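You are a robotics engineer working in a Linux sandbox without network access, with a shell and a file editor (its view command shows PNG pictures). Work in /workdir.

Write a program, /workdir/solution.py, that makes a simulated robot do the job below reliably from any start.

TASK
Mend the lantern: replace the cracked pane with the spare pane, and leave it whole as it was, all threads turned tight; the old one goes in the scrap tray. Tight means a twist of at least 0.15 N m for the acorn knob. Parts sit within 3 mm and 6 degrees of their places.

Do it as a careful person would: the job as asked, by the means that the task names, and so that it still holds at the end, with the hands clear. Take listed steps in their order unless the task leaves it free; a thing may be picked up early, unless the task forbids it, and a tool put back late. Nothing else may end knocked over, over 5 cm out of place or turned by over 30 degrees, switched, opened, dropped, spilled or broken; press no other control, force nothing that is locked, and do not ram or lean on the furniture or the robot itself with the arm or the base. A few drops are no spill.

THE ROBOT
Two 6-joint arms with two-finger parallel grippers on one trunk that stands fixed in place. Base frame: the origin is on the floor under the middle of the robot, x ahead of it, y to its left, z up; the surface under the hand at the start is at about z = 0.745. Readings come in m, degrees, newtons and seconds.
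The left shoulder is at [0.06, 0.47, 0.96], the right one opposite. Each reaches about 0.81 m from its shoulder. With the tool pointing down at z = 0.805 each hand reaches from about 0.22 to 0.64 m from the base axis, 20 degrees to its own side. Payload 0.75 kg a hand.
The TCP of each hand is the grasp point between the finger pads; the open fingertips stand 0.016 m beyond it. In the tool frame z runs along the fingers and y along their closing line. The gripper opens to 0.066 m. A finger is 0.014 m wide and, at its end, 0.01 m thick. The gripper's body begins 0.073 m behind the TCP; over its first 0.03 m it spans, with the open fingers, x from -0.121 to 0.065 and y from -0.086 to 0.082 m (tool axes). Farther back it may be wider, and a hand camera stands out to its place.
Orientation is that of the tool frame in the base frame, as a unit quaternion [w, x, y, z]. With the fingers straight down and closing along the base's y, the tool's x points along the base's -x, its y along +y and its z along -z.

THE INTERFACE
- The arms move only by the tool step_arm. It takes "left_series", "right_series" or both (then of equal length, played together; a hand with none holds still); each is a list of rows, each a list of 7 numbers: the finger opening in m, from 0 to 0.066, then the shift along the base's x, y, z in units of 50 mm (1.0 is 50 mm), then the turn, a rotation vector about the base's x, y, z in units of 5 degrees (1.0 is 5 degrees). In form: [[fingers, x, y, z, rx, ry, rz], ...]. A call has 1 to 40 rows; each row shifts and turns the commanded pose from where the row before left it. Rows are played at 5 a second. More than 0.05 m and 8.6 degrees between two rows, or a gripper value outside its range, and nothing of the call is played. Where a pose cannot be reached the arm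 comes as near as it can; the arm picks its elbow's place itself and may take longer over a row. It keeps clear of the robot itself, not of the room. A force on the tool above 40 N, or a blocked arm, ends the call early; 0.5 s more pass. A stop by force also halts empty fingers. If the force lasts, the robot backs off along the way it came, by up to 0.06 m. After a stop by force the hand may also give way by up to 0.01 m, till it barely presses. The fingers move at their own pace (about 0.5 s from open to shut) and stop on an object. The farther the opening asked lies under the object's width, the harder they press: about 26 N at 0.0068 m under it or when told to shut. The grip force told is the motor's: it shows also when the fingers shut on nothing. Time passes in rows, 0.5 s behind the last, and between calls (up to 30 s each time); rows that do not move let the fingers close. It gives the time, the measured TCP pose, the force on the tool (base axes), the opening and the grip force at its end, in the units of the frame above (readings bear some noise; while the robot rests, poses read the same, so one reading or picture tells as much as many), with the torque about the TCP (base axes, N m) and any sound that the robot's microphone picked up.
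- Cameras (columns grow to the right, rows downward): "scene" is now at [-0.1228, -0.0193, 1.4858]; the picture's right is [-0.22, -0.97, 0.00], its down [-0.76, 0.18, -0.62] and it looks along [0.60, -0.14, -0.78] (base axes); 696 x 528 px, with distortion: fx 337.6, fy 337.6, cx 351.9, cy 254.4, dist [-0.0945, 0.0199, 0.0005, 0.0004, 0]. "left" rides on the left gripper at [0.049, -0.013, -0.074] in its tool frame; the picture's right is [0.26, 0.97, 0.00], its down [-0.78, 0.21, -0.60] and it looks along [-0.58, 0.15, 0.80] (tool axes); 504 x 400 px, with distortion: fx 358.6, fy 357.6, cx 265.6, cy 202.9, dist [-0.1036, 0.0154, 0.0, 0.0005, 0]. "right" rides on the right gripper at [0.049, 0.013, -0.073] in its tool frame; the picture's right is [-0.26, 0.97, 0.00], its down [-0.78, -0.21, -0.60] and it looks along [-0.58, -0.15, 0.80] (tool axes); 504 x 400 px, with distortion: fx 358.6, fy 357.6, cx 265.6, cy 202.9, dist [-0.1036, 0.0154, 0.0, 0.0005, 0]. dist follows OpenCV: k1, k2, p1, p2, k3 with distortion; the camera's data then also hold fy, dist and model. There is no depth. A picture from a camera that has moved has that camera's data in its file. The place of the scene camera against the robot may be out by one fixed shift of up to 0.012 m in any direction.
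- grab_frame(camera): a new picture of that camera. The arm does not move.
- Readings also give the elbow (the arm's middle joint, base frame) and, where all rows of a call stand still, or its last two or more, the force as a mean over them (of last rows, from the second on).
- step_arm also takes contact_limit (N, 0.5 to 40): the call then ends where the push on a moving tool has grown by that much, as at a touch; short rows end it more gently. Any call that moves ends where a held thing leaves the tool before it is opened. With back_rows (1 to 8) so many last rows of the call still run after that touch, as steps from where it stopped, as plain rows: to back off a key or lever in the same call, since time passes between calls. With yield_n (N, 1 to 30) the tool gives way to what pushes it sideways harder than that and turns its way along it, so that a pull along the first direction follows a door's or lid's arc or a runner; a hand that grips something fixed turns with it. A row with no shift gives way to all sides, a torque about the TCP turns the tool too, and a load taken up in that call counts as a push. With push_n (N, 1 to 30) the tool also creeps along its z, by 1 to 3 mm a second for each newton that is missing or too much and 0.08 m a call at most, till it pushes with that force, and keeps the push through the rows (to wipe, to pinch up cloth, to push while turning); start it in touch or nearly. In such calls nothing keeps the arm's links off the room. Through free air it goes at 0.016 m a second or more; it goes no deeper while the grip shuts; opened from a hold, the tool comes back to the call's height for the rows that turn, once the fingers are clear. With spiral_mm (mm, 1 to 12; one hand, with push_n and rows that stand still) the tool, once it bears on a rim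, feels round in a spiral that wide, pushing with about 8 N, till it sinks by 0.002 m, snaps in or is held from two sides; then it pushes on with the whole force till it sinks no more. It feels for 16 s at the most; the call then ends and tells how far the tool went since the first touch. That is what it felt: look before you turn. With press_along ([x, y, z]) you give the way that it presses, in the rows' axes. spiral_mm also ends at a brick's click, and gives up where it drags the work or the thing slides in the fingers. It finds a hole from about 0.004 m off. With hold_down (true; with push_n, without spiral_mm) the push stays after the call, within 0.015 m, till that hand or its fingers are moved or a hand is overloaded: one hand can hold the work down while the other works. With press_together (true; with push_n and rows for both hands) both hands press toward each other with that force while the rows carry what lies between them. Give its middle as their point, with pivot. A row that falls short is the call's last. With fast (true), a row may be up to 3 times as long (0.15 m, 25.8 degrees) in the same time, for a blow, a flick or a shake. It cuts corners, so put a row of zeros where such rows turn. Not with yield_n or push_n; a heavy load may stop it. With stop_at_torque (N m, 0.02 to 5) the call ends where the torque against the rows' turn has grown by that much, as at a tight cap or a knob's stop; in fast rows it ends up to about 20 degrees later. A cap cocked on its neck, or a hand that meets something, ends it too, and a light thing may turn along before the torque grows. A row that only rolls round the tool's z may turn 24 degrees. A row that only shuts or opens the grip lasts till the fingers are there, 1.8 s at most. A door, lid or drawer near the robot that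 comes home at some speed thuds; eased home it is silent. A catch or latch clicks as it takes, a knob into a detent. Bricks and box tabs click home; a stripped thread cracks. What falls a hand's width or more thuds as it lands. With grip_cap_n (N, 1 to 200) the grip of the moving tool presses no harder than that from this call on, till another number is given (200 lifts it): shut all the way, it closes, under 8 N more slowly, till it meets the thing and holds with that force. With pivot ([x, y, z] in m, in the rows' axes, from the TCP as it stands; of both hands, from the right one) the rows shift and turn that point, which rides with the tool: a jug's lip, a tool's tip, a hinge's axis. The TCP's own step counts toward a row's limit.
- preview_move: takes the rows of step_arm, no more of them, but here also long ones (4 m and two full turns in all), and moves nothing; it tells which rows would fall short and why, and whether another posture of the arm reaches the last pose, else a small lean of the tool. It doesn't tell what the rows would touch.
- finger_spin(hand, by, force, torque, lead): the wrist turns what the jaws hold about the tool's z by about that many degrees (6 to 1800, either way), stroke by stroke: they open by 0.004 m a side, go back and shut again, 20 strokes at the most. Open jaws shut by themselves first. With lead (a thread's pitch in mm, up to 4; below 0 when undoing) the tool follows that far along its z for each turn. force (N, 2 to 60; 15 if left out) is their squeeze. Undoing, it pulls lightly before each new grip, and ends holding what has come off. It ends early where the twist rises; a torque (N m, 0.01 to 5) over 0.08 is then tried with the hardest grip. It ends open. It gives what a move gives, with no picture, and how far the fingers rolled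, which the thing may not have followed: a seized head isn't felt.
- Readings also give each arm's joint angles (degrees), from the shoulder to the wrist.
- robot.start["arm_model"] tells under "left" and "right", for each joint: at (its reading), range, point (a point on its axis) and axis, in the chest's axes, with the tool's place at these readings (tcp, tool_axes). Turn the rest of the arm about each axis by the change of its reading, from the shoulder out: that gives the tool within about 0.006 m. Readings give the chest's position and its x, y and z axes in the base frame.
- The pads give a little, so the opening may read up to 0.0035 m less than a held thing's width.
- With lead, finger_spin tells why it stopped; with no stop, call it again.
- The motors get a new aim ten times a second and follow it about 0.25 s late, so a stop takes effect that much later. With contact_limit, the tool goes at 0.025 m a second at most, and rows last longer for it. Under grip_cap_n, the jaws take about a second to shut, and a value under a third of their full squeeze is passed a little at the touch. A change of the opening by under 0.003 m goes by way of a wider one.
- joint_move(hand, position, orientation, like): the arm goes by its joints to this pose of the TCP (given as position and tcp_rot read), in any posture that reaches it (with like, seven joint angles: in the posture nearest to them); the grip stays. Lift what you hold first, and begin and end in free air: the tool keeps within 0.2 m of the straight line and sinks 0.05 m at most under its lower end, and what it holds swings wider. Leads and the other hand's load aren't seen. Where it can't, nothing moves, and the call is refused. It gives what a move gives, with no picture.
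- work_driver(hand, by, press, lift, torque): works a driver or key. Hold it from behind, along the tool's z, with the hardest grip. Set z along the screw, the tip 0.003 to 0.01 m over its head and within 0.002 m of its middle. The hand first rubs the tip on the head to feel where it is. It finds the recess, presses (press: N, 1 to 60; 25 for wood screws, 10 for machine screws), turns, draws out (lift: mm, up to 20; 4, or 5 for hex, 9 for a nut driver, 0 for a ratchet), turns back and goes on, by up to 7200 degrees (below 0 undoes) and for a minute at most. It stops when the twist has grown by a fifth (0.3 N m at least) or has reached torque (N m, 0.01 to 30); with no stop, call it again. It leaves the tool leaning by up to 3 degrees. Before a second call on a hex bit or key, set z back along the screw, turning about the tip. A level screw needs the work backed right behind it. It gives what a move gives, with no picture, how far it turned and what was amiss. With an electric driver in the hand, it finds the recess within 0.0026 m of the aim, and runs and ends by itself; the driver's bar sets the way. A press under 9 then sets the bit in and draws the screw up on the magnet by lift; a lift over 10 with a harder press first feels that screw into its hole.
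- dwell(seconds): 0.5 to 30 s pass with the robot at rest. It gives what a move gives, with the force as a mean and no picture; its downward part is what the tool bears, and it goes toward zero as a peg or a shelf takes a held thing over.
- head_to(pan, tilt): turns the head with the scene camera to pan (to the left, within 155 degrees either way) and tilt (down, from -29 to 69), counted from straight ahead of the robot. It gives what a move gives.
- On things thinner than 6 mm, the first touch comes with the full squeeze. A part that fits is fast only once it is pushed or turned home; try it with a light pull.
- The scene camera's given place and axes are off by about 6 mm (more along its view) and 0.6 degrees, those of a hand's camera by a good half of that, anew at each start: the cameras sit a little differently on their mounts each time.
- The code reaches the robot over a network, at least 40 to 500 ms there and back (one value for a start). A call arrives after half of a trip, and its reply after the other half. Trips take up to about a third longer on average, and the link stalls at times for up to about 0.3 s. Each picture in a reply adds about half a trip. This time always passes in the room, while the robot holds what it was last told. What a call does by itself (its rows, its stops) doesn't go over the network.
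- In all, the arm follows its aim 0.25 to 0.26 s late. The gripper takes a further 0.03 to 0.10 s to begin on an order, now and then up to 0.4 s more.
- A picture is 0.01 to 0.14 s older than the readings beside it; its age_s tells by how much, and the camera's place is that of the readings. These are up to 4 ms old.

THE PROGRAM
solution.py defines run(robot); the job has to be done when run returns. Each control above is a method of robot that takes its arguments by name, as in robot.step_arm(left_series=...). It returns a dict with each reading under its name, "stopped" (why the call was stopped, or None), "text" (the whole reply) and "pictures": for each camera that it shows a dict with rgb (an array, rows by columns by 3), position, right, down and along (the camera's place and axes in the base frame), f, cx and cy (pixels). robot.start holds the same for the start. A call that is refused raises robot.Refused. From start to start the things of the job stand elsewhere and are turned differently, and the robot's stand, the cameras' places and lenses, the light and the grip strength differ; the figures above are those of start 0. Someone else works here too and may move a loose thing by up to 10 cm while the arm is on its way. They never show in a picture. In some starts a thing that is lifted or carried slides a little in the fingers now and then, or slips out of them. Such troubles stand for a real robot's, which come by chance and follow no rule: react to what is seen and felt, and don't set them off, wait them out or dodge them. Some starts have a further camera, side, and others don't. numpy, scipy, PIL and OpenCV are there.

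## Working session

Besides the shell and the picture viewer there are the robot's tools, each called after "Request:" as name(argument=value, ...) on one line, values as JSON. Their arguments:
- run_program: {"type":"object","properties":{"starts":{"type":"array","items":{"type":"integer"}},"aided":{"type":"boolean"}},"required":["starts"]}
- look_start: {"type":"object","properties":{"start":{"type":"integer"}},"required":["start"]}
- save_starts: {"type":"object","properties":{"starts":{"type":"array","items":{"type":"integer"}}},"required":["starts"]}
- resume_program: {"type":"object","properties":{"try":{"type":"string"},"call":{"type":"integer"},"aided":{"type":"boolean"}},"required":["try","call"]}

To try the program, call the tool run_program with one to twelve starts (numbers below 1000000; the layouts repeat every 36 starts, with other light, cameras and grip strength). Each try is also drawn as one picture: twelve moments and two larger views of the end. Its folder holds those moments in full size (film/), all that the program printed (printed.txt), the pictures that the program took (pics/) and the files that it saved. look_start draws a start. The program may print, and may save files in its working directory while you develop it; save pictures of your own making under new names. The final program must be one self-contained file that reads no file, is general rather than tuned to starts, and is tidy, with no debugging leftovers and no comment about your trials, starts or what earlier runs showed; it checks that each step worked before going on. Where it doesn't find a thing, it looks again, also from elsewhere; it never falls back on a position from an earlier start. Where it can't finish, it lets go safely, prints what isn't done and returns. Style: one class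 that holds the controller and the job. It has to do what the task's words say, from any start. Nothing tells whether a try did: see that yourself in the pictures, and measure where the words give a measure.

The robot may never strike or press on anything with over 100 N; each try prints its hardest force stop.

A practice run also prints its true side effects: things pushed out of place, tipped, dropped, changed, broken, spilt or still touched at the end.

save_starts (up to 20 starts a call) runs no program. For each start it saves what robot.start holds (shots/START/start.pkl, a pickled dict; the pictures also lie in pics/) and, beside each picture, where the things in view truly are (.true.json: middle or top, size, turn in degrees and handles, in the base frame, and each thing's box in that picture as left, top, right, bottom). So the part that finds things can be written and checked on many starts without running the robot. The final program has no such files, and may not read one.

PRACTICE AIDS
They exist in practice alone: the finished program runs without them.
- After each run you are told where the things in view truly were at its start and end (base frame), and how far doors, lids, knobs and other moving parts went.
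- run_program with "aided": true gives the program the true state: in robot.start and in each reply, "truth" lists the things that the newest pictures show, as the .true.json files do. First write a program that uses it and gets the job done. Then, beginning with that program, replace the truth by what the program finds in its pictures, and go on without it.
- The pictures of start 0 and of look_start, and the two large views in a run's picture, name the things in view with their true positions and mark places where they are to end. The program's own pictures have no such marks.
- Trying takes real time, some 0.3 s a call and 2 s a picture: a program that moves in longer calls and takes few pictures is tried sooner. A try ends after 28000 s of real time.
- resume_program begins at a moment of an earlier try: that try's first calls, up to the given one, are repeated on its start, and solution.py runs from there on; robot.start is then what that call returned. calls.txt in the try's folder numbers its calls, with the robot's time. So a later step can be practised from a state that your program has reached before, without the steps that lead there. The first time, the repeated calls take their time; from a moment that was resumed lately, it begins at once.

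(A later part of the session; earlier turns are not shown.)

```bash
cd /workdir; cat solution.py; ls dev | head -80; wc -l dev/top.py dev/cls.py dev/sol.py; cat dev/mk; cat dev/inject.py; cat dev/hdr.py; cat dev/stub_full.py
```

```text
import sys; sys.path.insert(0,'/workdir/dev')
from inject import *
def run(robot):
    inject({101:('roof',1,0.05),102:('roof',1,0.2),103:('roof',1,0.4),104:('roof',2,0.35),105:('roof',2,0.7),106:('roof',2,0.9),
            107:('knob',1,0.0),108:('knob',1,0.25),109:('knob',1,0.6),110:('knob',2,0.1),111:('knob',2,0.6),112:('knob',2,0.95)})
    full(robot)
__pycache__
a.png
b.png
ba0.py
ba1.pkl
ba1.py
ba2.py
cls.py
cls_v4.py
cls_v6.py
core.py
crop.py
dots1.npy
e.py
e1.py
ed.py
err.py
err1.pkl
err19.pkl
err2.py
err26.pkl
err3.pkl
err3.py
err4.py
err5.py
ev
fin
fing.py
fing2.py
h.py
hdr.py
id1.py
inject.py
load.py
maps.py
mk
plot.py
proxy.py
rg
roof.py
sheet.py
sm
sol.py
sol_v1.py
sol_v2.py
sol_v3.py
sol_v5.py
stub_full.py
t1.py
t10.py
t11.py
t12.py
t13.py
t14.py
t15.py
t16.py
t17.py
t18.py
t19.py
t2.py
t20.py
t21.py
t22.py
t23.py
t24.py
t25.py
t26.py
t27.py
t28.py
t29.py
t3.py
t30.py
t31.py
t32.py
t33.py
t34.py
t35.py
t36.py
t37.py
t38.py
   545 dev/top.py
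  1157 dev/cls.py
  1702 dev/sol.py
  3404 total
#!/bin/bash
cat /workdir/dev/top.py /workdir/dev/cls.py > /workdir/dev/sol.py; cd /workdir/dev; python3 -c "import sol"; python3 -m pyflakes sol.py 2>/dev/null
import os,re
from hdr import *
def inject(plan):
    n=int(re.search(r'start(\d+)',os.getcwd()).group(1)) if 'start' in os.getcwd() else None
    if n not in plan: return
    load,k,f=plan[n]; travel=LanternMender.travel; seen=[0]
    def g(s,hand,target,height=None,opening=None):
        if s.arms[hand].load==load and s.holds(hand):
            seen[0]+=1
            if seen[0]==k:
                a,b,_=s.route(hand,target,height); s.move(hand,a,nudge(a,gap(b,a)*f)); s.grip(hand,0.05,rest=6); s.grip(hand,0.0,rest=4)
                raise Setback(f'injected drop of {load} {k} {f}')
        return travel(s,hand,target,height,opening)
    LanternMender.travel=g
import sys,time,traceback; sys.path.insert(0,'/workdir/dev')
import sol
from sol import *
from proxy import *
def f2(x): return ' '.join(f'{v:.2f}' for v in x)
def resumed(robot,path):
    j=restore(LanternMender,robot,path); j.read(j.robot.dwell(seconds=0.5)); return j
def st(j,n): j.robot.tell('frame','knob','roof','cracked','spare','scrap'); save(j,n)
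STEPS='survey bring_lantern remove_knob remove_roof scrap_pane fit_pane fit_roof fit_knob return_lantern take_stock let_go withdraw'.split()
def staged(n):
    f=getattr(LanternMender,n)
    def g(s):
        t=time.process_time(); n0=s.robot.n
        if n not in('withdraw','take_stock'): save(s,f'{n}_{n0}')
        try: f(s)
        except Exception as e:
            print(f'!! {n} #{s.robot.n} {e!r}'[:260],'@',' < '.join(x.name for x in traceback.extract_tb(e.__traceback__)[:0:-1])); s.robot.tell('frame','knob','roof','cracked','spare','scrap'); raise
        if n!='withdraw': print(f'== {n} #{n0}-{s.robot.n} cpu {time.process_time()-t:.0f}s L',brief(s.lantern)); s.robot.tell('frame','knob','roof','cracked','spare','scrap')
    g.__name__=n; setattr(LanternMender,n,g)
for n in STEPS: staged(n)
watch(LanternMender,'study_knob knob_on_rod knob_grasp pane_in_tray enter_slot inspect knob_holds see_slot stroke work_place parking_spots calibrate')
def full(robot):
    r=Proxy(robot); j=LanternMender(r); r.job=j; j.mend()
def go_on(robot,path,first):
    j=resumed(robot,path)
    for n in STEPS[STEPS.index(first):9]:
        if not j.attempt(getattr(j,n)): print('GAVE UP'); j.attempt(j.let_go,tries=2); break
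    print(j.undone)
import sys; sys.path.insert(0,'/workdir/dev')
from hdr import *
def run(robot): full(robot)
```

```bash
cd /workdir; cat dev/top.py
```

```text
import itertools
from types import SimpleNamespace

import cv2
import numpy as np
from scipy.ndimage import gaussian_filter1d
from scipy.optimize import least_squares
from scipy.spatial import ConvexHull
from scipy.spatial.transform import Rotation

HANDS = ("left", "right")
OPEN = 0.066
BOARD_Z = 0.754
TABLE_Z = 0.745
TRUNK_X = 0.12
CLEAR_Z = {None: 0.99, "knob": 0.972, "lantern": 0.96, "roof": 1.015, "pane": 1.03}
UP = np.array([0.0, 0.0, 1.0])
MM_DEG = np.r_[[0.001] * 3, [np.pi / 180] * 3]
JOINTS = [0, 1, 3, 4, 5, 6]
LIMIT_MARGINS = np.radians([[3, -3], [3, -3], [3, -3], [3, -3], [114, -3], [3, -3]])
WRIST = 0.2
FULL_STRETCH = 0.598
EASY_STRETCH = 0.587
SLACK = np.radians([0.15, 0.7, 0.25, 0.2, 0.2, 0.2])
SAG = np.array([0, 0.041, 0.023, 0.05, 0.025, 0])
STIFFNESS = np.array([43, 265, 227, 10.4, 37, 10.4])
BETWEEN_FINGERS, PAST_PANE = (0, -0.15, 1), (-0.4, -0.33, 1)
HAND_BALLS = np.array([[0, -0.06, -0.095, 0.028], [0, 0.06, -0.095, 0.028], [0, 0, -0.1, 0.035], [0, 0, -0.16, 0.04], [-0.05, 0, -0.11, 0.025],
                       [-0.095, 0, -0.12, 0.03], [0.049, 0, -0.085, 0.02], [0, -0.035, -0.045, 0.022], [0, 0.035, -0.045, 0.022]])

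DOT_RADII = np.array([27.13, 31.98, 35.19, 38.23, 40.86, 43.35, 45.82, 47.99, 50.28, 52.44, 54.45, 56.61, 58.50, 60.40, 62.42, 64.21, 66.11]) / 1000
DOT_HEIGHTS = np.array([142.45, 141.67, 140.88, 140.19, 139.55, 138.69, 138.05, 137.21, 136.35, 135.60, 134.55, 133.68, 132.66, 131.46, 130.43, 129.03, 127.70]) / 1000
DOT_ANGLES = 2.4 * np.arange(len(DOT_RADII))
DOTS = np.c_[DOT_RADII * np.cos(DOT_ANGLES), DOT_RADII * np.sin(DOT_ANGLES), DOT_HEIGHTS]


def unit(v):
    return np.asarray(v, float) / np.linalg.norm(v, axis=-1, keepdims=True)


def rot(vector):
    return cv2.Rodrigues(np.array(vector, float))[0]


def rotvec(matrix):
    return Rotation.from_matrix(matrix[:3, :3]).as_rotvec()


def pose(position=(0, 0, 0), axes=None):
    T = np.eye(4)
    T[:3, 3] = position
    if axes is not None:
        T[:3, :3] = axes
    return T


def shift(x=0.0, y=0.0, z=0.0):
    return pose((x, y, z))


def turn(x=0.0, y=0.0, z=0.0):
    return pose(axes=rot(np.radians([x, y, z])))


def inv(T):
    return pose(-T[:3, :3].T @ T[:3, 3], T[:3, :3].T)


def apply(T, points):
    return np.asarray(points, float) @ T[:3, :3].T + T[:3, 3]


def gap(target, T):
    return np.r_[target[:3, 3] - T[:3, 3], rotvec(target[:3, :3] @ T[:3, :3].T)]


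def nudge(T, step):
    return pose(T[:3, 3] + step[:3], rot(step[3:]) @ T[:3, :3])


def heading(v):
    return np.degrees(np.arctan2(v[1], v[0]))


def wrap(degrees):
    return (degrees + 180) % 360 - 180


def square(matrix):
    u, _, vt = np.linalg.svd(np.array(matrix, float))
    return u @ vt


def tool_pose(position, azimuth, lean=0.0, roll=0.0):
    return pose(position) @ turn(z=azimuth) @ turn(x=180) @ turn(y=-lean) @ turn(x=roll)


def forward(arm, q):
    T, axes, points = np.eye(4), [], []
    for axis, point, angle in zip(arm.axes, arm.points, q - arm.at):
        axes.append(T[:3, :3] @ axis)
        points.append(apply(T, point))
        R = rot(axis * angle)
        T = T @ pose(point - R @ point, R)
    T = T @ arm.tool
    return T, np.r_[np.cross(axes, T[:3, 3] - np.array(points)).T, np.transpose(axes)]


def inverse(arm, target, q):
    q = np.array(q, float)
    for _ in range(50):
        T, jacobian = forward(arm, q)
        error = gap(target, T)
        if np.linalg.norm(error) < 1e-6:
            break
        step = np.linalg.solve(jacobian.T @ jacobian + 1e-6 * np.eye(6), jacobian.T @ error)
        q += step * min(1, 0.25 / max(abs(step).max(), 1e-9))
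    return q


def project(view, points):
    p = np.atleast_2d(points)
    depth = np.maximum(p[:, 2], 1e-3)
    x, y = p[:, 0] / depth, p[:, 1] / depth
    k1, k2, p1, p2, k3 = view.dist
    r = x * x + y * y
    c = np.minimum(r, 2.0)
    f = 1 + k1 * c + k2 * c * c + k3 * c ** 3
    return np.c_[x * f + 2 * p1 * x * y + p2 * (r + 2 * x * x), y * f + p1 * (r + 2 * y * y) + 2 * p2 * x * y] * view.focal + view.centre


def rays(view, pixels):
    pixels = np.atleast_2d(pixels)
    ray = np.c_[(pixels - view.centre) / view.focal, np.ones(len(pixels))]
    for _ in range(10):
        ray[:, :2] += (pixels - project(view, ray)) / view.focal
    return ray


def sample(image, xy):
    return cv2.remap(image.astype(np.float32, copy=False), np.clip(xy, -1e4, 1e4).astype(np.float32), None, cv2.INTER_LINEAR, borderMode=cv2.BORDER_REPLICATE)


def outline(view, T, points, tangents):
    pixels = project(view, apply(T, points))
    along = unit(project(view, apply(T, points + 1e-4 * tangents)) - pixels + 1e-12)
    return pixels, np.c_[along[:, 1], -along[:, 0]]


def find_edges(image, pixels, normals, reach):
    steps = np.arange(-reach - 2, reach + 2.01, 0.25)
    profile = sample(image, pixels[:, None] + normals[:, None] * steps[None, :, None])
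    rise, steps = profile[:, 8:] - profile[:, :-8], steps[4:-4]
    peak = rise.argmax(1)
    weight = np.clip(rise - 0.5 * rise.max(1, keepdims=True), 1e-9, None) * (abs(np.arange(len(steps)) - peak[:, None]) <= 5)
    return pixels + normals * (weight @ steps / weight.sum(1))[:, None], rise.max(1)


def red_mask(rgb, ratio=1.7):
    r, g, b = (cv2.GaussianBlur(rgb, (0, 0), 0.8).astype(float) + 3).transpose(2, 0, 1)
    return (r > ratio * g) & (r > (ratio - 0.1) * b) & (r > 45) & (g < (0.5 + 0.5 * ratio) * b + 4)


def white_dots(rgb):
    found = []
    for ratio in (1.7, 1.45, 1.28):
        count, labels, stats, _ = cv2.connectedComponentsWithStats((~red_mask(rgb, ratio)).astype(np.uint8), connectivity=4)
        for i in range(1, count):
            x, y, w, h, area = stats[i]
            if not 6 <= area <= 2500 or area < 0.4 * w * h or x == 0 or y == 0 or x + w == rgb.shape[1] or y + h == rgb.shape[0]:
                continue
            x0, y0 = max(x - 4, 0), max(y - 4, 0)
            window = np.s_[y0:y + h + 4, x0:x + w + 4]
            spot, patch = (labels[window] == i), rgb[window].astype(float)
            wide = cv2.dilate(spot.astype(np.uint8), np.ones((3, 3))) > 0
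            ring = (cv2.dilate(spot.astype(np.uint8), np.ones((7, 7))) > 0) & ~wide
            high, low = np.percentile(patch[spot, 1], 80), np.median(patch[ring, 1])
            cut_off = np.percentile(patch[ring, 0], 12) < 0.6 * np.percentile(patch[ring, 0], 65)
            if cut_off or high < 1.5 * low + 1 or np.median(patch[spot, 2]) < 0.6 * np.median(patch[spot, 0]):
                continue
            weight = np.clip((patch[wide, 1] - low) / (high - low) * 2 - 0.6, 0, 1)
            rows, columns = np.nonzero(wide)
            dot = [x0 + weight @ columns / weight.sum(), y0 + weight @ rows / weight.sum(), weight.sum()]
            if all(np.hypot(dot[0] - other[0], dot[1] - other[1]) > 0.7 * max(w, h) for other in found):
                found.append(dot)
    return np.array(found).reshape(-1, 3)


def fit_dots(seen, T, tolerance):
    def pairs(T, limit):
        c = apply(T, DOTS)
        distance = np.linalg.norm((c[:, :2] / c[:, 2:])[:, None] - seen[None], axis=2)
        mine = np.nonzero((distance.min(1) < limit) & (distance.argmin(0)[distance.argmin(1)] == np.arange(len(DOTS))))[0]
        return mine, distance.argmin(1)[mine], distance.min(1)[mine]

    for limit in (4, 2, 1, 1):
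        mine, theirs, _ = pairs(T, limit * tolerance)
        if len(mine) < 5:
            return 0.0, T
        _, r, t = cv2.solvePnP(DOTS[mine], seen[theirs], np.eye(3), None, rotvec(T).reshape(3, 1), T[:3, 3:].copy(), True)
        T = pose(t.ravel(), rot(r.ravel()))
    return (1 - pairs(T, tolerance)[2] / tolerance).sum(), T


def find_roof(view, plausible):
    spots = white_dots(view.rgb)
    if len(spots) < 5:
        return None
    seen = rays(view, spots[:, :2])[:, :2].copy()
    tolerance = 1.0 / view.focal[0]
    apart = np.linalg.norm(DOTS[:, None] - DOTS[None], axis=2)
    triples = [[a, b, c] for a, b, c in itertools.permutations(range(len(DOTS)), 3)
               if max(apart[a, b], apart[a, c]) < 0.045 and np.cross(DOTS[b] - DOTS[a], DOTS[c] - DOTS[a])[2] > 0]
    best = (4.4, None)
    for a in np.argsort(-spots[:, 2])[:6]:
        nearest = np.argsort(np.linalg.norm(seen - seen[a], axis=1))[1:4]
        b, c = min(itertools.permutations(nearest, 2), key=lambda pair: np.linalg.det(seen[list(pair)] - seen[a]))
        for triple in triples:
            _, rs, ts = cv2.solveP3P(DOTS[triple], seen[[a, b, c]], np.eye(3), None, cv2.SOLVEPNP_AP3P)
            for r, t in zip(rs, ts):
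                if np.isfinite(r).all() and np.isfinite(t).all():
                    T = pose(t.ravel(), rot(r.ravel()))
                    if plausible(view.pose @ T):
                        best = max(best, fit_dots(seen, T, tolerance), key=lambda fit: fit[0])
        if best[0] > max(6, 0.8 * min(len(spots), len(DOTS))):
            break
    if best[1] is None or not plausible(view.pose @ best[1]):
        return None
    return best[1]


def track_roof(view, guess, tilt=0.02):
    spots = white_dots(view.rgb)
    centre = apply(inv(view.pose) @ guess, [0, 0, 0.125])
    on_roof = np.linalg.norm(np.cross(unit(rays(view, spots[:, :2])), centre), axis=1) < 0.08
    spots = spots[on_roof & (spots[:, 2] > (0.002 * view.focal[0] / np.linalg.norm(centre)) ** 2), :2]
    if len(spots) < 3:
        return None
    spread = np.array([0.005, 0.005, 0.01, tilt, tilt, 0.3])
    middle = shift(z=0.135)

    def placed(step):
        return nudge(guess @ middle, step) @ inv(middle)

    def misfit(step):
        offsets = spots[:, None] - project(view, apply(inv(view.pose) @ placed(step), DOTS))[None]
        nearest = np.linalg.norm(offsets, axis=2).argmin(1)
        return np.r_[offsets[np.arange(len(spots)), nearest].ravel() / 0.7, step / spread]

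    fits = [least_squares(misfit, np.zeros(6), x_scale=spread, loss="cauchy", f_scale=3, max_nfev=15)]
    for rise, yaw in itertools.product((0, -0.012, 0.012), (0, -0.25, 0.25)):
        rough = least_squares(misfit, np.array([0, 0, rise, 0, 0, yaw]), x_scale=spread, loss="cauchy", f_scale=15, max_nfev=15)
        fits.append(least_squares(misfit, rough.x, x_scale=spread, loss="cauchy", f_scale=2, max_nfev=15))
    fit = min(fits, key=lambda fit: fit.cost)
    good = np.linalg.norm(fit.fun[:-6].reshape(-1, 2), axis=1) < 2.5
    return placed(fit.x) if good.sum() >= max(3, 0.5 * len(spots) + 0.9) and abs(fit.x / spread).max() < 6 else None


def solid(points, colour, weight=1.0):
    points = np.array(points, float) / 1000
    return SimpleNamespace(points=points, planes=np.unique(ConvexHull(points).equations.round(7), axis=0), colour=np.array(colour), weight=weight)


def block(x, y, z, colour, weight=1.0):
    return solid(list(itertools.product(x, y, z)), colour, weight)


def lathe(profile, colour, weight=1.0):
    angles = np.radians(np.arange(0, 360, 10))
    return solid([(r * np.cos(a), r * np.sin(a), z) for r, z in profile for a in angles], colour, weight)


PURPLE, YELLOW, BLUE, GREEN, RED = (0.5, 0.85, 0.35), (0.15, -1.3, 0.6), (-0.7, 0.5, 0.45), (-0.8, -0.5, 0.45), (1.0, -0.1, 0.3)
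MOSS, BARK, BRASS, SLATE, WOOD = (-0.1, -0.35, 0.2), (0.13, -0.1, 0.17), (0.35, -1.2, 0.6), (0.0, 0.0, 0.13), (0.15, -0.3, 0.14)
FRAME = [block(x, y, (14, 108), BARK) for x in ((-45.5, -32.3), (32.3, 45.5)) for y in ((-45.5, -32.3), (32.3, 45.5))]
FRAME += [block((37.3, 40.3), (-35, 35), (14, 106), YELLOW, 0.2), block((-40.3, -37.3), (-35, 35), (14, 106), BLUE, 0.2), block((-35, 35), (37.3, 40.3), (14, 106), GREEN, 0.2)]
FRAME += [lathe([(68, 0), (68, 14)], MOSS, 0.5), lathe([(3.5, 75), (3.5, 157), (2, 169)], BRASS, 0.3)]
PANE = [block((-35, 35), (-1.5, 1.5), (-46, 46), PURPLE)]
RACKED_PANE = [block((-35, 35), (-1.5, 1.5), (-32, 46), PURPLE)]
GLAZED_FRAME = FRAME + [block((-35, 35), (-40.4, -37.4), (14, 106), PURPLE, 0.2)]
SLOT = shift(0, -0.0389, 0.06)
MOUTH = shift(0, -0.0389, 0.108)
ROOF_MIDDLE = (0, 0, 0.135)
ROOF_RIM = 0.108
KNOB_SEAT = 0.158
KNOB_WAIST = 0.0225
TIGHT = 0.15
WIDTHS = {"knob": (0.0205, 0.034), "lantern": (0.0205, 0.0275), "roof": (0.0255, 0.0325), "pane": (0.0008, 0.006)}
KNOB = [lathe([(11.5, 0), (13, 4), (12.5, 14), (11.5, 22), (8, 28), (2, 33)], BRASS)]
ROOF = [lathe([(76, 108), (73, 120), (58, 131), (30, 140), (15, 158)], RED)]
LANTERN = [lathe([(72, 0), (78, 120), (20, 195)], RED)]
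KNOB_MIDDLE = (0, 0, 0.014)
KNOB_LEANS = (-32, 48)
KNOB_POSTURES = [np.eye(4)] + [shift(z=0.0127) @ turn(z=yaw) @ turn(y=92) @ shift(z=-0.014) for yaw in range(0, 360, 15)]
WHITE = np.array([1.06, 1.0, 0.895])
TRAY_HALF = np.array([0.075, 0.0625])
TRAY = [block((-75, 75), (-62.5, 62.5), (0, 18), SLATE)]


def likeness(rgb, colour):
    light = np.log(np.asarray(rgb, np.float32) + 10)
    return np.exp(-0.5 * ((light[..., 0] - light[..., 1] - colour[0]) ** 2 + (light[..., 2] - light[..., 1] - colour[1]) ** 2) / colour[2] ** 2)


def hidden(eye, points, body):
    height = body.planes[:, :3] @ eye + body.planes[:, 3]
    rate = (points - eye) @ body.planes[:, :3].T
    crossing = -height / np.where(abs(rate) < 1e-12, 1e-12, rate)
    enter, leave = np.where(rate < 0, crossing, 0).max(1), np.where(rate >= 0, crossing, 1).min(1)
    return (np.minimum(leave, 1) - enter) * np.linalg.norm(points - eye, axis=1) > 0.0005


def silhouette(view, solids, T, blockers=()):
    seen = inv(view.pose) @ T
    found = []
    for body in solids:
        corners = apply(seen, body.points)
        flat = (corners[:, :2] / np.maximum(corners[:, 2:], 0.005)).astype(np.float32)
        loop = body.points[cv2.convexHull(flat, returnPoints=False).ravel()]
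        sides = np.roll(loop, -1, 0) - loop
        ends = np.cumsum(np.linalg.norm(sides, axis=1))
        marks = np.arange(0.001, ends[-1], min(0.003, ends[-1] / 70))
        side = np.searchsorted(ends, marks)
        points = loop[side] + sides[side] - unit(sides[side]) * (ends[side] - marks)[:, None]
        found.append(np.c_[points, unit(sides[side]), np.tile([*body.colour, body.weight], (len(marks), 1))])
    found = np.vstack(found)
    local = apply(seen, found[:, :3])
    pixels = project(view, local)
    keep = (local[:, 2] > 0.5 * np.linalg.norm(local, axis=1)) & (pixels > 4).all(1) & (pixels < np.array(view.rgb.shape[1::-1]) - 5).all(1)
    for bodies, placed in ((solids, T), *blockers):
        for body in bodies:
            keep &= ~hidden(apply(inv(placed), view.pose[:3, 3]), apply(inv(placed) @ T, found[:, :3]), body)
    return found[keep]


def scan_edges(view, solids, T, reach, blockers):
    found = silhouette(view, solids, T, blockers)
    if not len(found):
        return np.zeros((0, 6)), *np.zeros((2, 0, 4 * reach + 1)), np.zeros(0)
    seen = inv(view.pose) @ T
    pixels, normals = outline(view, seen, found[:, :3], found[:, 3:6])
    moved = [project(view, apply(seen @ nudge(np.eye(4), step), found[:, :3])) for step in 1e-5 * np.eye(6)]
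    slopes = np.einsum("knj,nj->nk", np.array(moved) - pixels, normals) / 1e-5
    line = pixels[:, None] + normals[:, None] * np.arange(-reach - 2.5, reach + 2.6, 0.5)[None, :, None]
    colours = sum(sample(view.rgb, line + side * normals[:, None, ::-1] * [1, -1]) for side in (-1, 0, 1)) / 3
    rise = np.linalg.norm(colours[:, 7:-3] - colours[:, 3:-7], axis=2)
    contrast = rise / (np.linalg.norm(colours[:, 5:-5], axis=2) + 50)
    like = likeness(colours, found[:, 6:9].T[..., None])
    return slopes, rise, contrast / (contrast + 0.12) * np.sqrt(like[:, :-10]) * np.clip(0.3 + like[:, :-10] - like[:, 10:], 0, 1), found[:, 9]


def fit_solids(views, solids, guess, spread, blockers=(), search=True):
    spread = np.array(spread) * MM_DEG
    dice = np.random.default_rng(0)
    total = np.zeros(6)

    def scan(reach):
        T = guess @ nudge(np.eye(4), total)
        return [np.concatenate(part) for part in zip(*(scan_edges(view, solids, T, reach, blockers) for view in views))]

    for share in (1.0, 0.3) if search else ():
        slopes, _, merit, _ = scan(40)
        if len(slopes) < 10:
            return guess, 0.0
        best = np.zeros(6)
        for scale in share * np.array([1.2, 0.6, 0.3, 0.15]):
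            smooth = gaussian_filter1d(merit, max(0.4 * scale * np.median(np.linalg.norm(slopes * spread, axis=1)), 0.7), axis=1)
            tries = best + scale * spread * np.r_[np.zeros((1, 6)), dice.normal(size=(1200, 6))]
            index = np.clip(np.rint(2 * slopes @ tries.T).astype(int) + 80, 0, 160)
            best = tries[(np.take_along_axis(smooth, index, 1).mean(0) - 0.002 * (((total + tries) / spread) ** 2).sum(1)).argmax()]
        total = total + best
    for reach in (4, 3, 3):
        slopes, rise, merit, weights = scan(reach)
        if len(slopes) < 10:
            return guess, 0.0
        steps = np.arange(-reach, reach + 0.1, 0.5)
        peak = (merit * rise * np.exp(-0.5 * (steps / reach) ** 2)).argmax(1)
        near = abs(steps - steps[peak][:, None]) <= 1.5
        mass = np.clip(rise - 0.6 * (rise * near).max(1, keepdims=True), 1e-9, None) * near
        offsets, merit = mass @ steps / mass.sum(1), (merit * near).max(1)
        step = np.zeros(6)
        for softness in (2, 1, 0.7, 0.5, 0.5):
            trust = weights * np.clip(3 * merit - 0.3, 0, 1) / (1 + ((slopes @ step - offsets) / softness) ** 2)
            step = np.linalg.solve(slopes.T * trust @ slopes + np.diag(spread ** -2), slopes.T * trust @ offsets - total / spread ** 2)
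        total = total + step
    return guess @ nudge(np.eye(4), total), np.mean((abs(slopes @ step - offsets) < 1.3) & (merit > 0.2))


def search_solids(views, solids, places, match=None):
    angles = np.radians(np.arange(0, 360, 15))
    scores = np.zeros(len(places))
    for body, view in itertools.product(solids, views):
        extent, centre = np.ptp(body.points, axis=0), body.points.mean(0)
        spokes = np.insert(np.c_[np.cos(angles), np.sin(angles)], extent.argmin(), 0, axis=1) * extent
        spokes /= (spokes @ body.planes[:, :3].T / -(body.planes[:, :3] @ centre + body.planes[:, 3])).max(1, keepdims=True)
        probes = centre + np.vstack([0.4 * spokes, 0.8 * spokes, 1.3 * spokes])
        image = np.pad(match(view.rgb) if match else likeness(view.rgb, body.colour), 1)
        seen = inv(view.pose) @ places
        pixels = project(view, apply(inv(view.pose), places[:, :3, :3] @ centre + places[:, :3, 3]))
        visible = np.nonzero((pixels > 0).all(1) & (pixels < view.rgb.shape[1::-1]).all(1))[0]
        for first in range(0, len(visible), 5000):
            part = visible[first:first + 5000]
            points = probes @ seen[part, :3, :3].transpose(0, 2, 1) + seen[part, None, :3, 3]
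            like = sample(image, project(view, points.reshape(-1, 3)).reshape(len(part), -1, 2) + 1)
            scores[part] += (like[:, :48].mean(1) - like[:, 48:].mean(1)) / len(views) / len(solids)
    return places[scores.argmax()], scores.max()


def grid(xs, ys, z, yaws):
    places = np.array([[turn(z=yaw) for yaw in yaws]] * (len(xs) * len(ys)))
    places[:, :, :3, 3] = np.array(list(itertools.product(xs, ys, [z])))[:, None]
    return places.reshape(-1, 4, 4)


def shade(rgb):
    grey = rgb.mean(2) + 1
    return grey / np.percentile(np.append(grey[likeness(rgb, WOOD) > 0.7], 150), 85)


def tray_likeness(rgb):
    return likeness(rgb, SLATE) * np.exp(-0.5 * (np.log(shade(rgb) / 0.46) / 0.35) ** 4)


def board_likeness(rgb):
    return likeness(rgb, WOOD) * (shade(rgb) > 0.68)


def brass_mask(rgb):
    light = np.log(cv2.GaussianBlur(rgb, (0, 0), 0.8).astype(np.float32) + 10)
    red, blue = light[..., 0] - light[..., 1], light[..., 2] - light[..., 1]
    return ((blue < -0.72) & (red > 0.12) & (red < 0.8)).astype(np.uint8)


def patches(mask):
    contours, _ = cv2.findContours(cv2.dilate(mask, np.ones((3, 3))), cv2.RETR_EXTERNAL, cv2.CHAIN_APPROX_SIMPLE)
    return [cv2.convexHull(contour.astype(np.float32)) for contour in contours if cv2.contourArea(contour) > 60]


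def shadow(view, body, T):
    return cv2.convexHull(project(view, apply(inv(view.pose) @ T, body.points)).astype(np.float32))


def overlap(a, b):
    common = cv2.intersectConvexConvex(a, b)[0]
    return common / (cv2.contourArea(a) + cv2.contourArea(b) - common)


def under(view, polygon, z):
    moments = cv2.moments(polygon)
    ray = view.pose[:3, :3] @ rays(view, np.array([moments["m10"], moments["m01"]]) / max(moments["m00"], 1e-9))[0]
    return view.pose[:3, 3] + ray * (z - view.pose[2, 3]) / min(ray[2], -1e-3)


def match_patches(seen, body, T):
    z = apply(T, body.points.mean(0))[2]
    T = shift(*under(*seen[0], z)[:2] - T[:2, 3]) @ T
    for _ in range(2):
        T = shift(*np.mean([under(view, polygon, z) - under(view, shadow(view, body, T), z) for view, polygon in seen], axis=0)) @ T
    return np.mean([overlap(polygon, shadow(view, body, T)) for view, polygon in seen]), T


def nominal_mount(hand):
    s = 1 if hand == "left" else -1
    axes = [[0.2558 * s, 0.9667, 0.0005 * s], [-0.7749, 0.2054 * s, -0.5977], [-0.5779, 0.1527 * s, 0.8017]]
    return pose((0.0487, -0.0128 * s, -0.0732), square(np.transpose(axes)))


FINGER_EDGES = [((14.6, 15.55, -15.8), (8.2, 2.19, 15.2), 0.0, 0.92, 14),
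                ((8.2, -0.1, 15.2), (-1.5, -0.1, 15.2), 0.25, 0.8, 6),
                ((-1.5, -0.1, 15.2), (-18.0, 4.54, -30.8), 0.06, 1.0, 16)]


def finger_outline(width, side):
    points, tangents = [], []
    for a, b, first, last, count in FINGER_EDGES:
        a, b = np.array(a) / 1000, np.array(b) / 1000
        points += [(a + t * (b - a) + [0, width / 2, 0]) * [1, side, 1] for t in np.linspace(first, last, count)]
        tangents += [unit(b - a) * [1, side, 1] * -side] * count
    return np.array(points), np.array(tangents)


def fit_mount(view, hand, width):
    bright = view.rgb.max(2).astype(np.float32)
    soft = np.log(cv2.GaussianBlur(bright, (0, 0), 0.6) + 25)
    mount = nominal_mount(hand)
    shifts = np.stack(np.meshgrid(np.arange(-44, 45), np.arange(-44, 45)), -1).reshape(-1, 1, 2)
    tips = np.array([[0.003, -width / 2, 0.01], [0.003, width / 2, 0.01]])
    wanted = project(view, apply(inv(mount), tips))
    for i, side in enumerate((-1, 1)):
        pixels, normals = outline(view, inv(mount), *finger_outline(width, side))
        outer, inner = (sample(soft, pixels + sign * 2.5 * normals + shifts) for sign in (1, -1))
        wanted[i] += shifts[(np.clip(outer - inner, -0.2, 0.5) - 0.2 * inner).mean(1).argmax(), 0]
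    step = np.r_[least_squares(lambda p: (project(view, apply(inv(shift(*p) @ mount), tips)) - wanted).ravel(), np.zeros(3), x_scale=1e-3).x, 0, 0, 0]
    points, tangents = (np.vstack(part) for part in zip(finger_outline(width, -1), finger_outline(width, 1)))
    for reach in (5, 3, 2):
        pixels, normals = outline(view, inv(nudge(mount, step)), points, tangents)
        edges, strength = find_edges(bright, pixels, normals, reach)

        def misfit(step):
            distance = ((project(view, apply(inv(nudge(mount, step)), points)) - edges) * normals).sum(1)
            return np.r_[distance[strength > 15], step[3:] * 60]

        fit = least_squares(misfit, step, loss="cauchy", f_scale=0.4, x_scale=1e-3)
        step = fit.x
    return nudge(mount, step), (abs(fit.fun[:-3]) < 0.6).sum() / len(points)


def upright(T, pivot, z=BOARD_Z):
    return pose((*apply(T, pivot)[:2], z)) @ turn(z=heading(T[:, 0]))


def level(T, pivot):
    return upright(T, pivot, apply(T, pivot)[2] - pivot[2]) if tilt(T) < 6 else T


def apart(a, b):
    return np.linalg.norm(a[..., :2, 3] - b[..., :2, 3], axis=-1)


def tilt(T):
    return np.degrees(np.arccos(min(T[2, 2], 1)))


def map_board(views, lantern, tray):
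    cells = grid(np.arange(0.15, 0.75, 0.005), np.arange(-0.45, 0.45, 0.005), BOARD_Z, [0])
    points, shape = cells[:, :3, 3], (len(np.unique(cells[:, 0, 3])), -1)
    wood = 0
    for view in views:
        local = apply(inv(view.pose), points)
        pixels = np.where(local[:, 2:] > 0.5 * np.linalg.norm(local, axis=1, keepdims=True), project(view, local), -9)
        wood = wood + (sample(np.pad(board_likeness(view.rgb), 1), pixels.reshape(*shape, 2) + 1) > 0.5)
    wood = cv2.morphologyEx((wood >= 2).astype(np.uint8), cv2.MORPH_OPEN, np.ones((3, 3)))
    _, labels, stats, _ = cv2.connectedComponentsWithStats(wood, connectivity=4)
    largest = (labels == 1 + stats[1:, cv2.CC_STAT_AREA].argmax()).astype(np.uint8)
    board = cv2.fillConvexPoly(np.zeros_like(wood), cv2.convexHull(cv2.findNonZero(largest)), 1)
    free = (board.ravel() > 0) & ((wood.ravel() > 0) | (apart(cells, lantern) < 0.13)) & (abs(apply(inv(tray), points)[:, :2]) > TRAY_HALF).any(1)
    free = cv2.morphologyEx(free.reshape(shape).astype(np.uint8), cv2.MORPH_CLOSE, np.ones((3, 3)))
    return cells, 0.005 * cv2.distanceTransform(free, cv2.DIST_L2, 5).ravel(), points[cv2.dilate(board, np.ones((13, 13))).ravel() == 0, :2][::7]


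def hand_gap(a, b):
    between = np.linalg.norm(apply(a, HAND_BALLS[:, :3])[:, None] - apply(b, HAND_BALLS[:, :3]), axis=2)
    return (between - HAND_BALLS[:, 3] - HAND_BALLS[:, 3:]).min()
```

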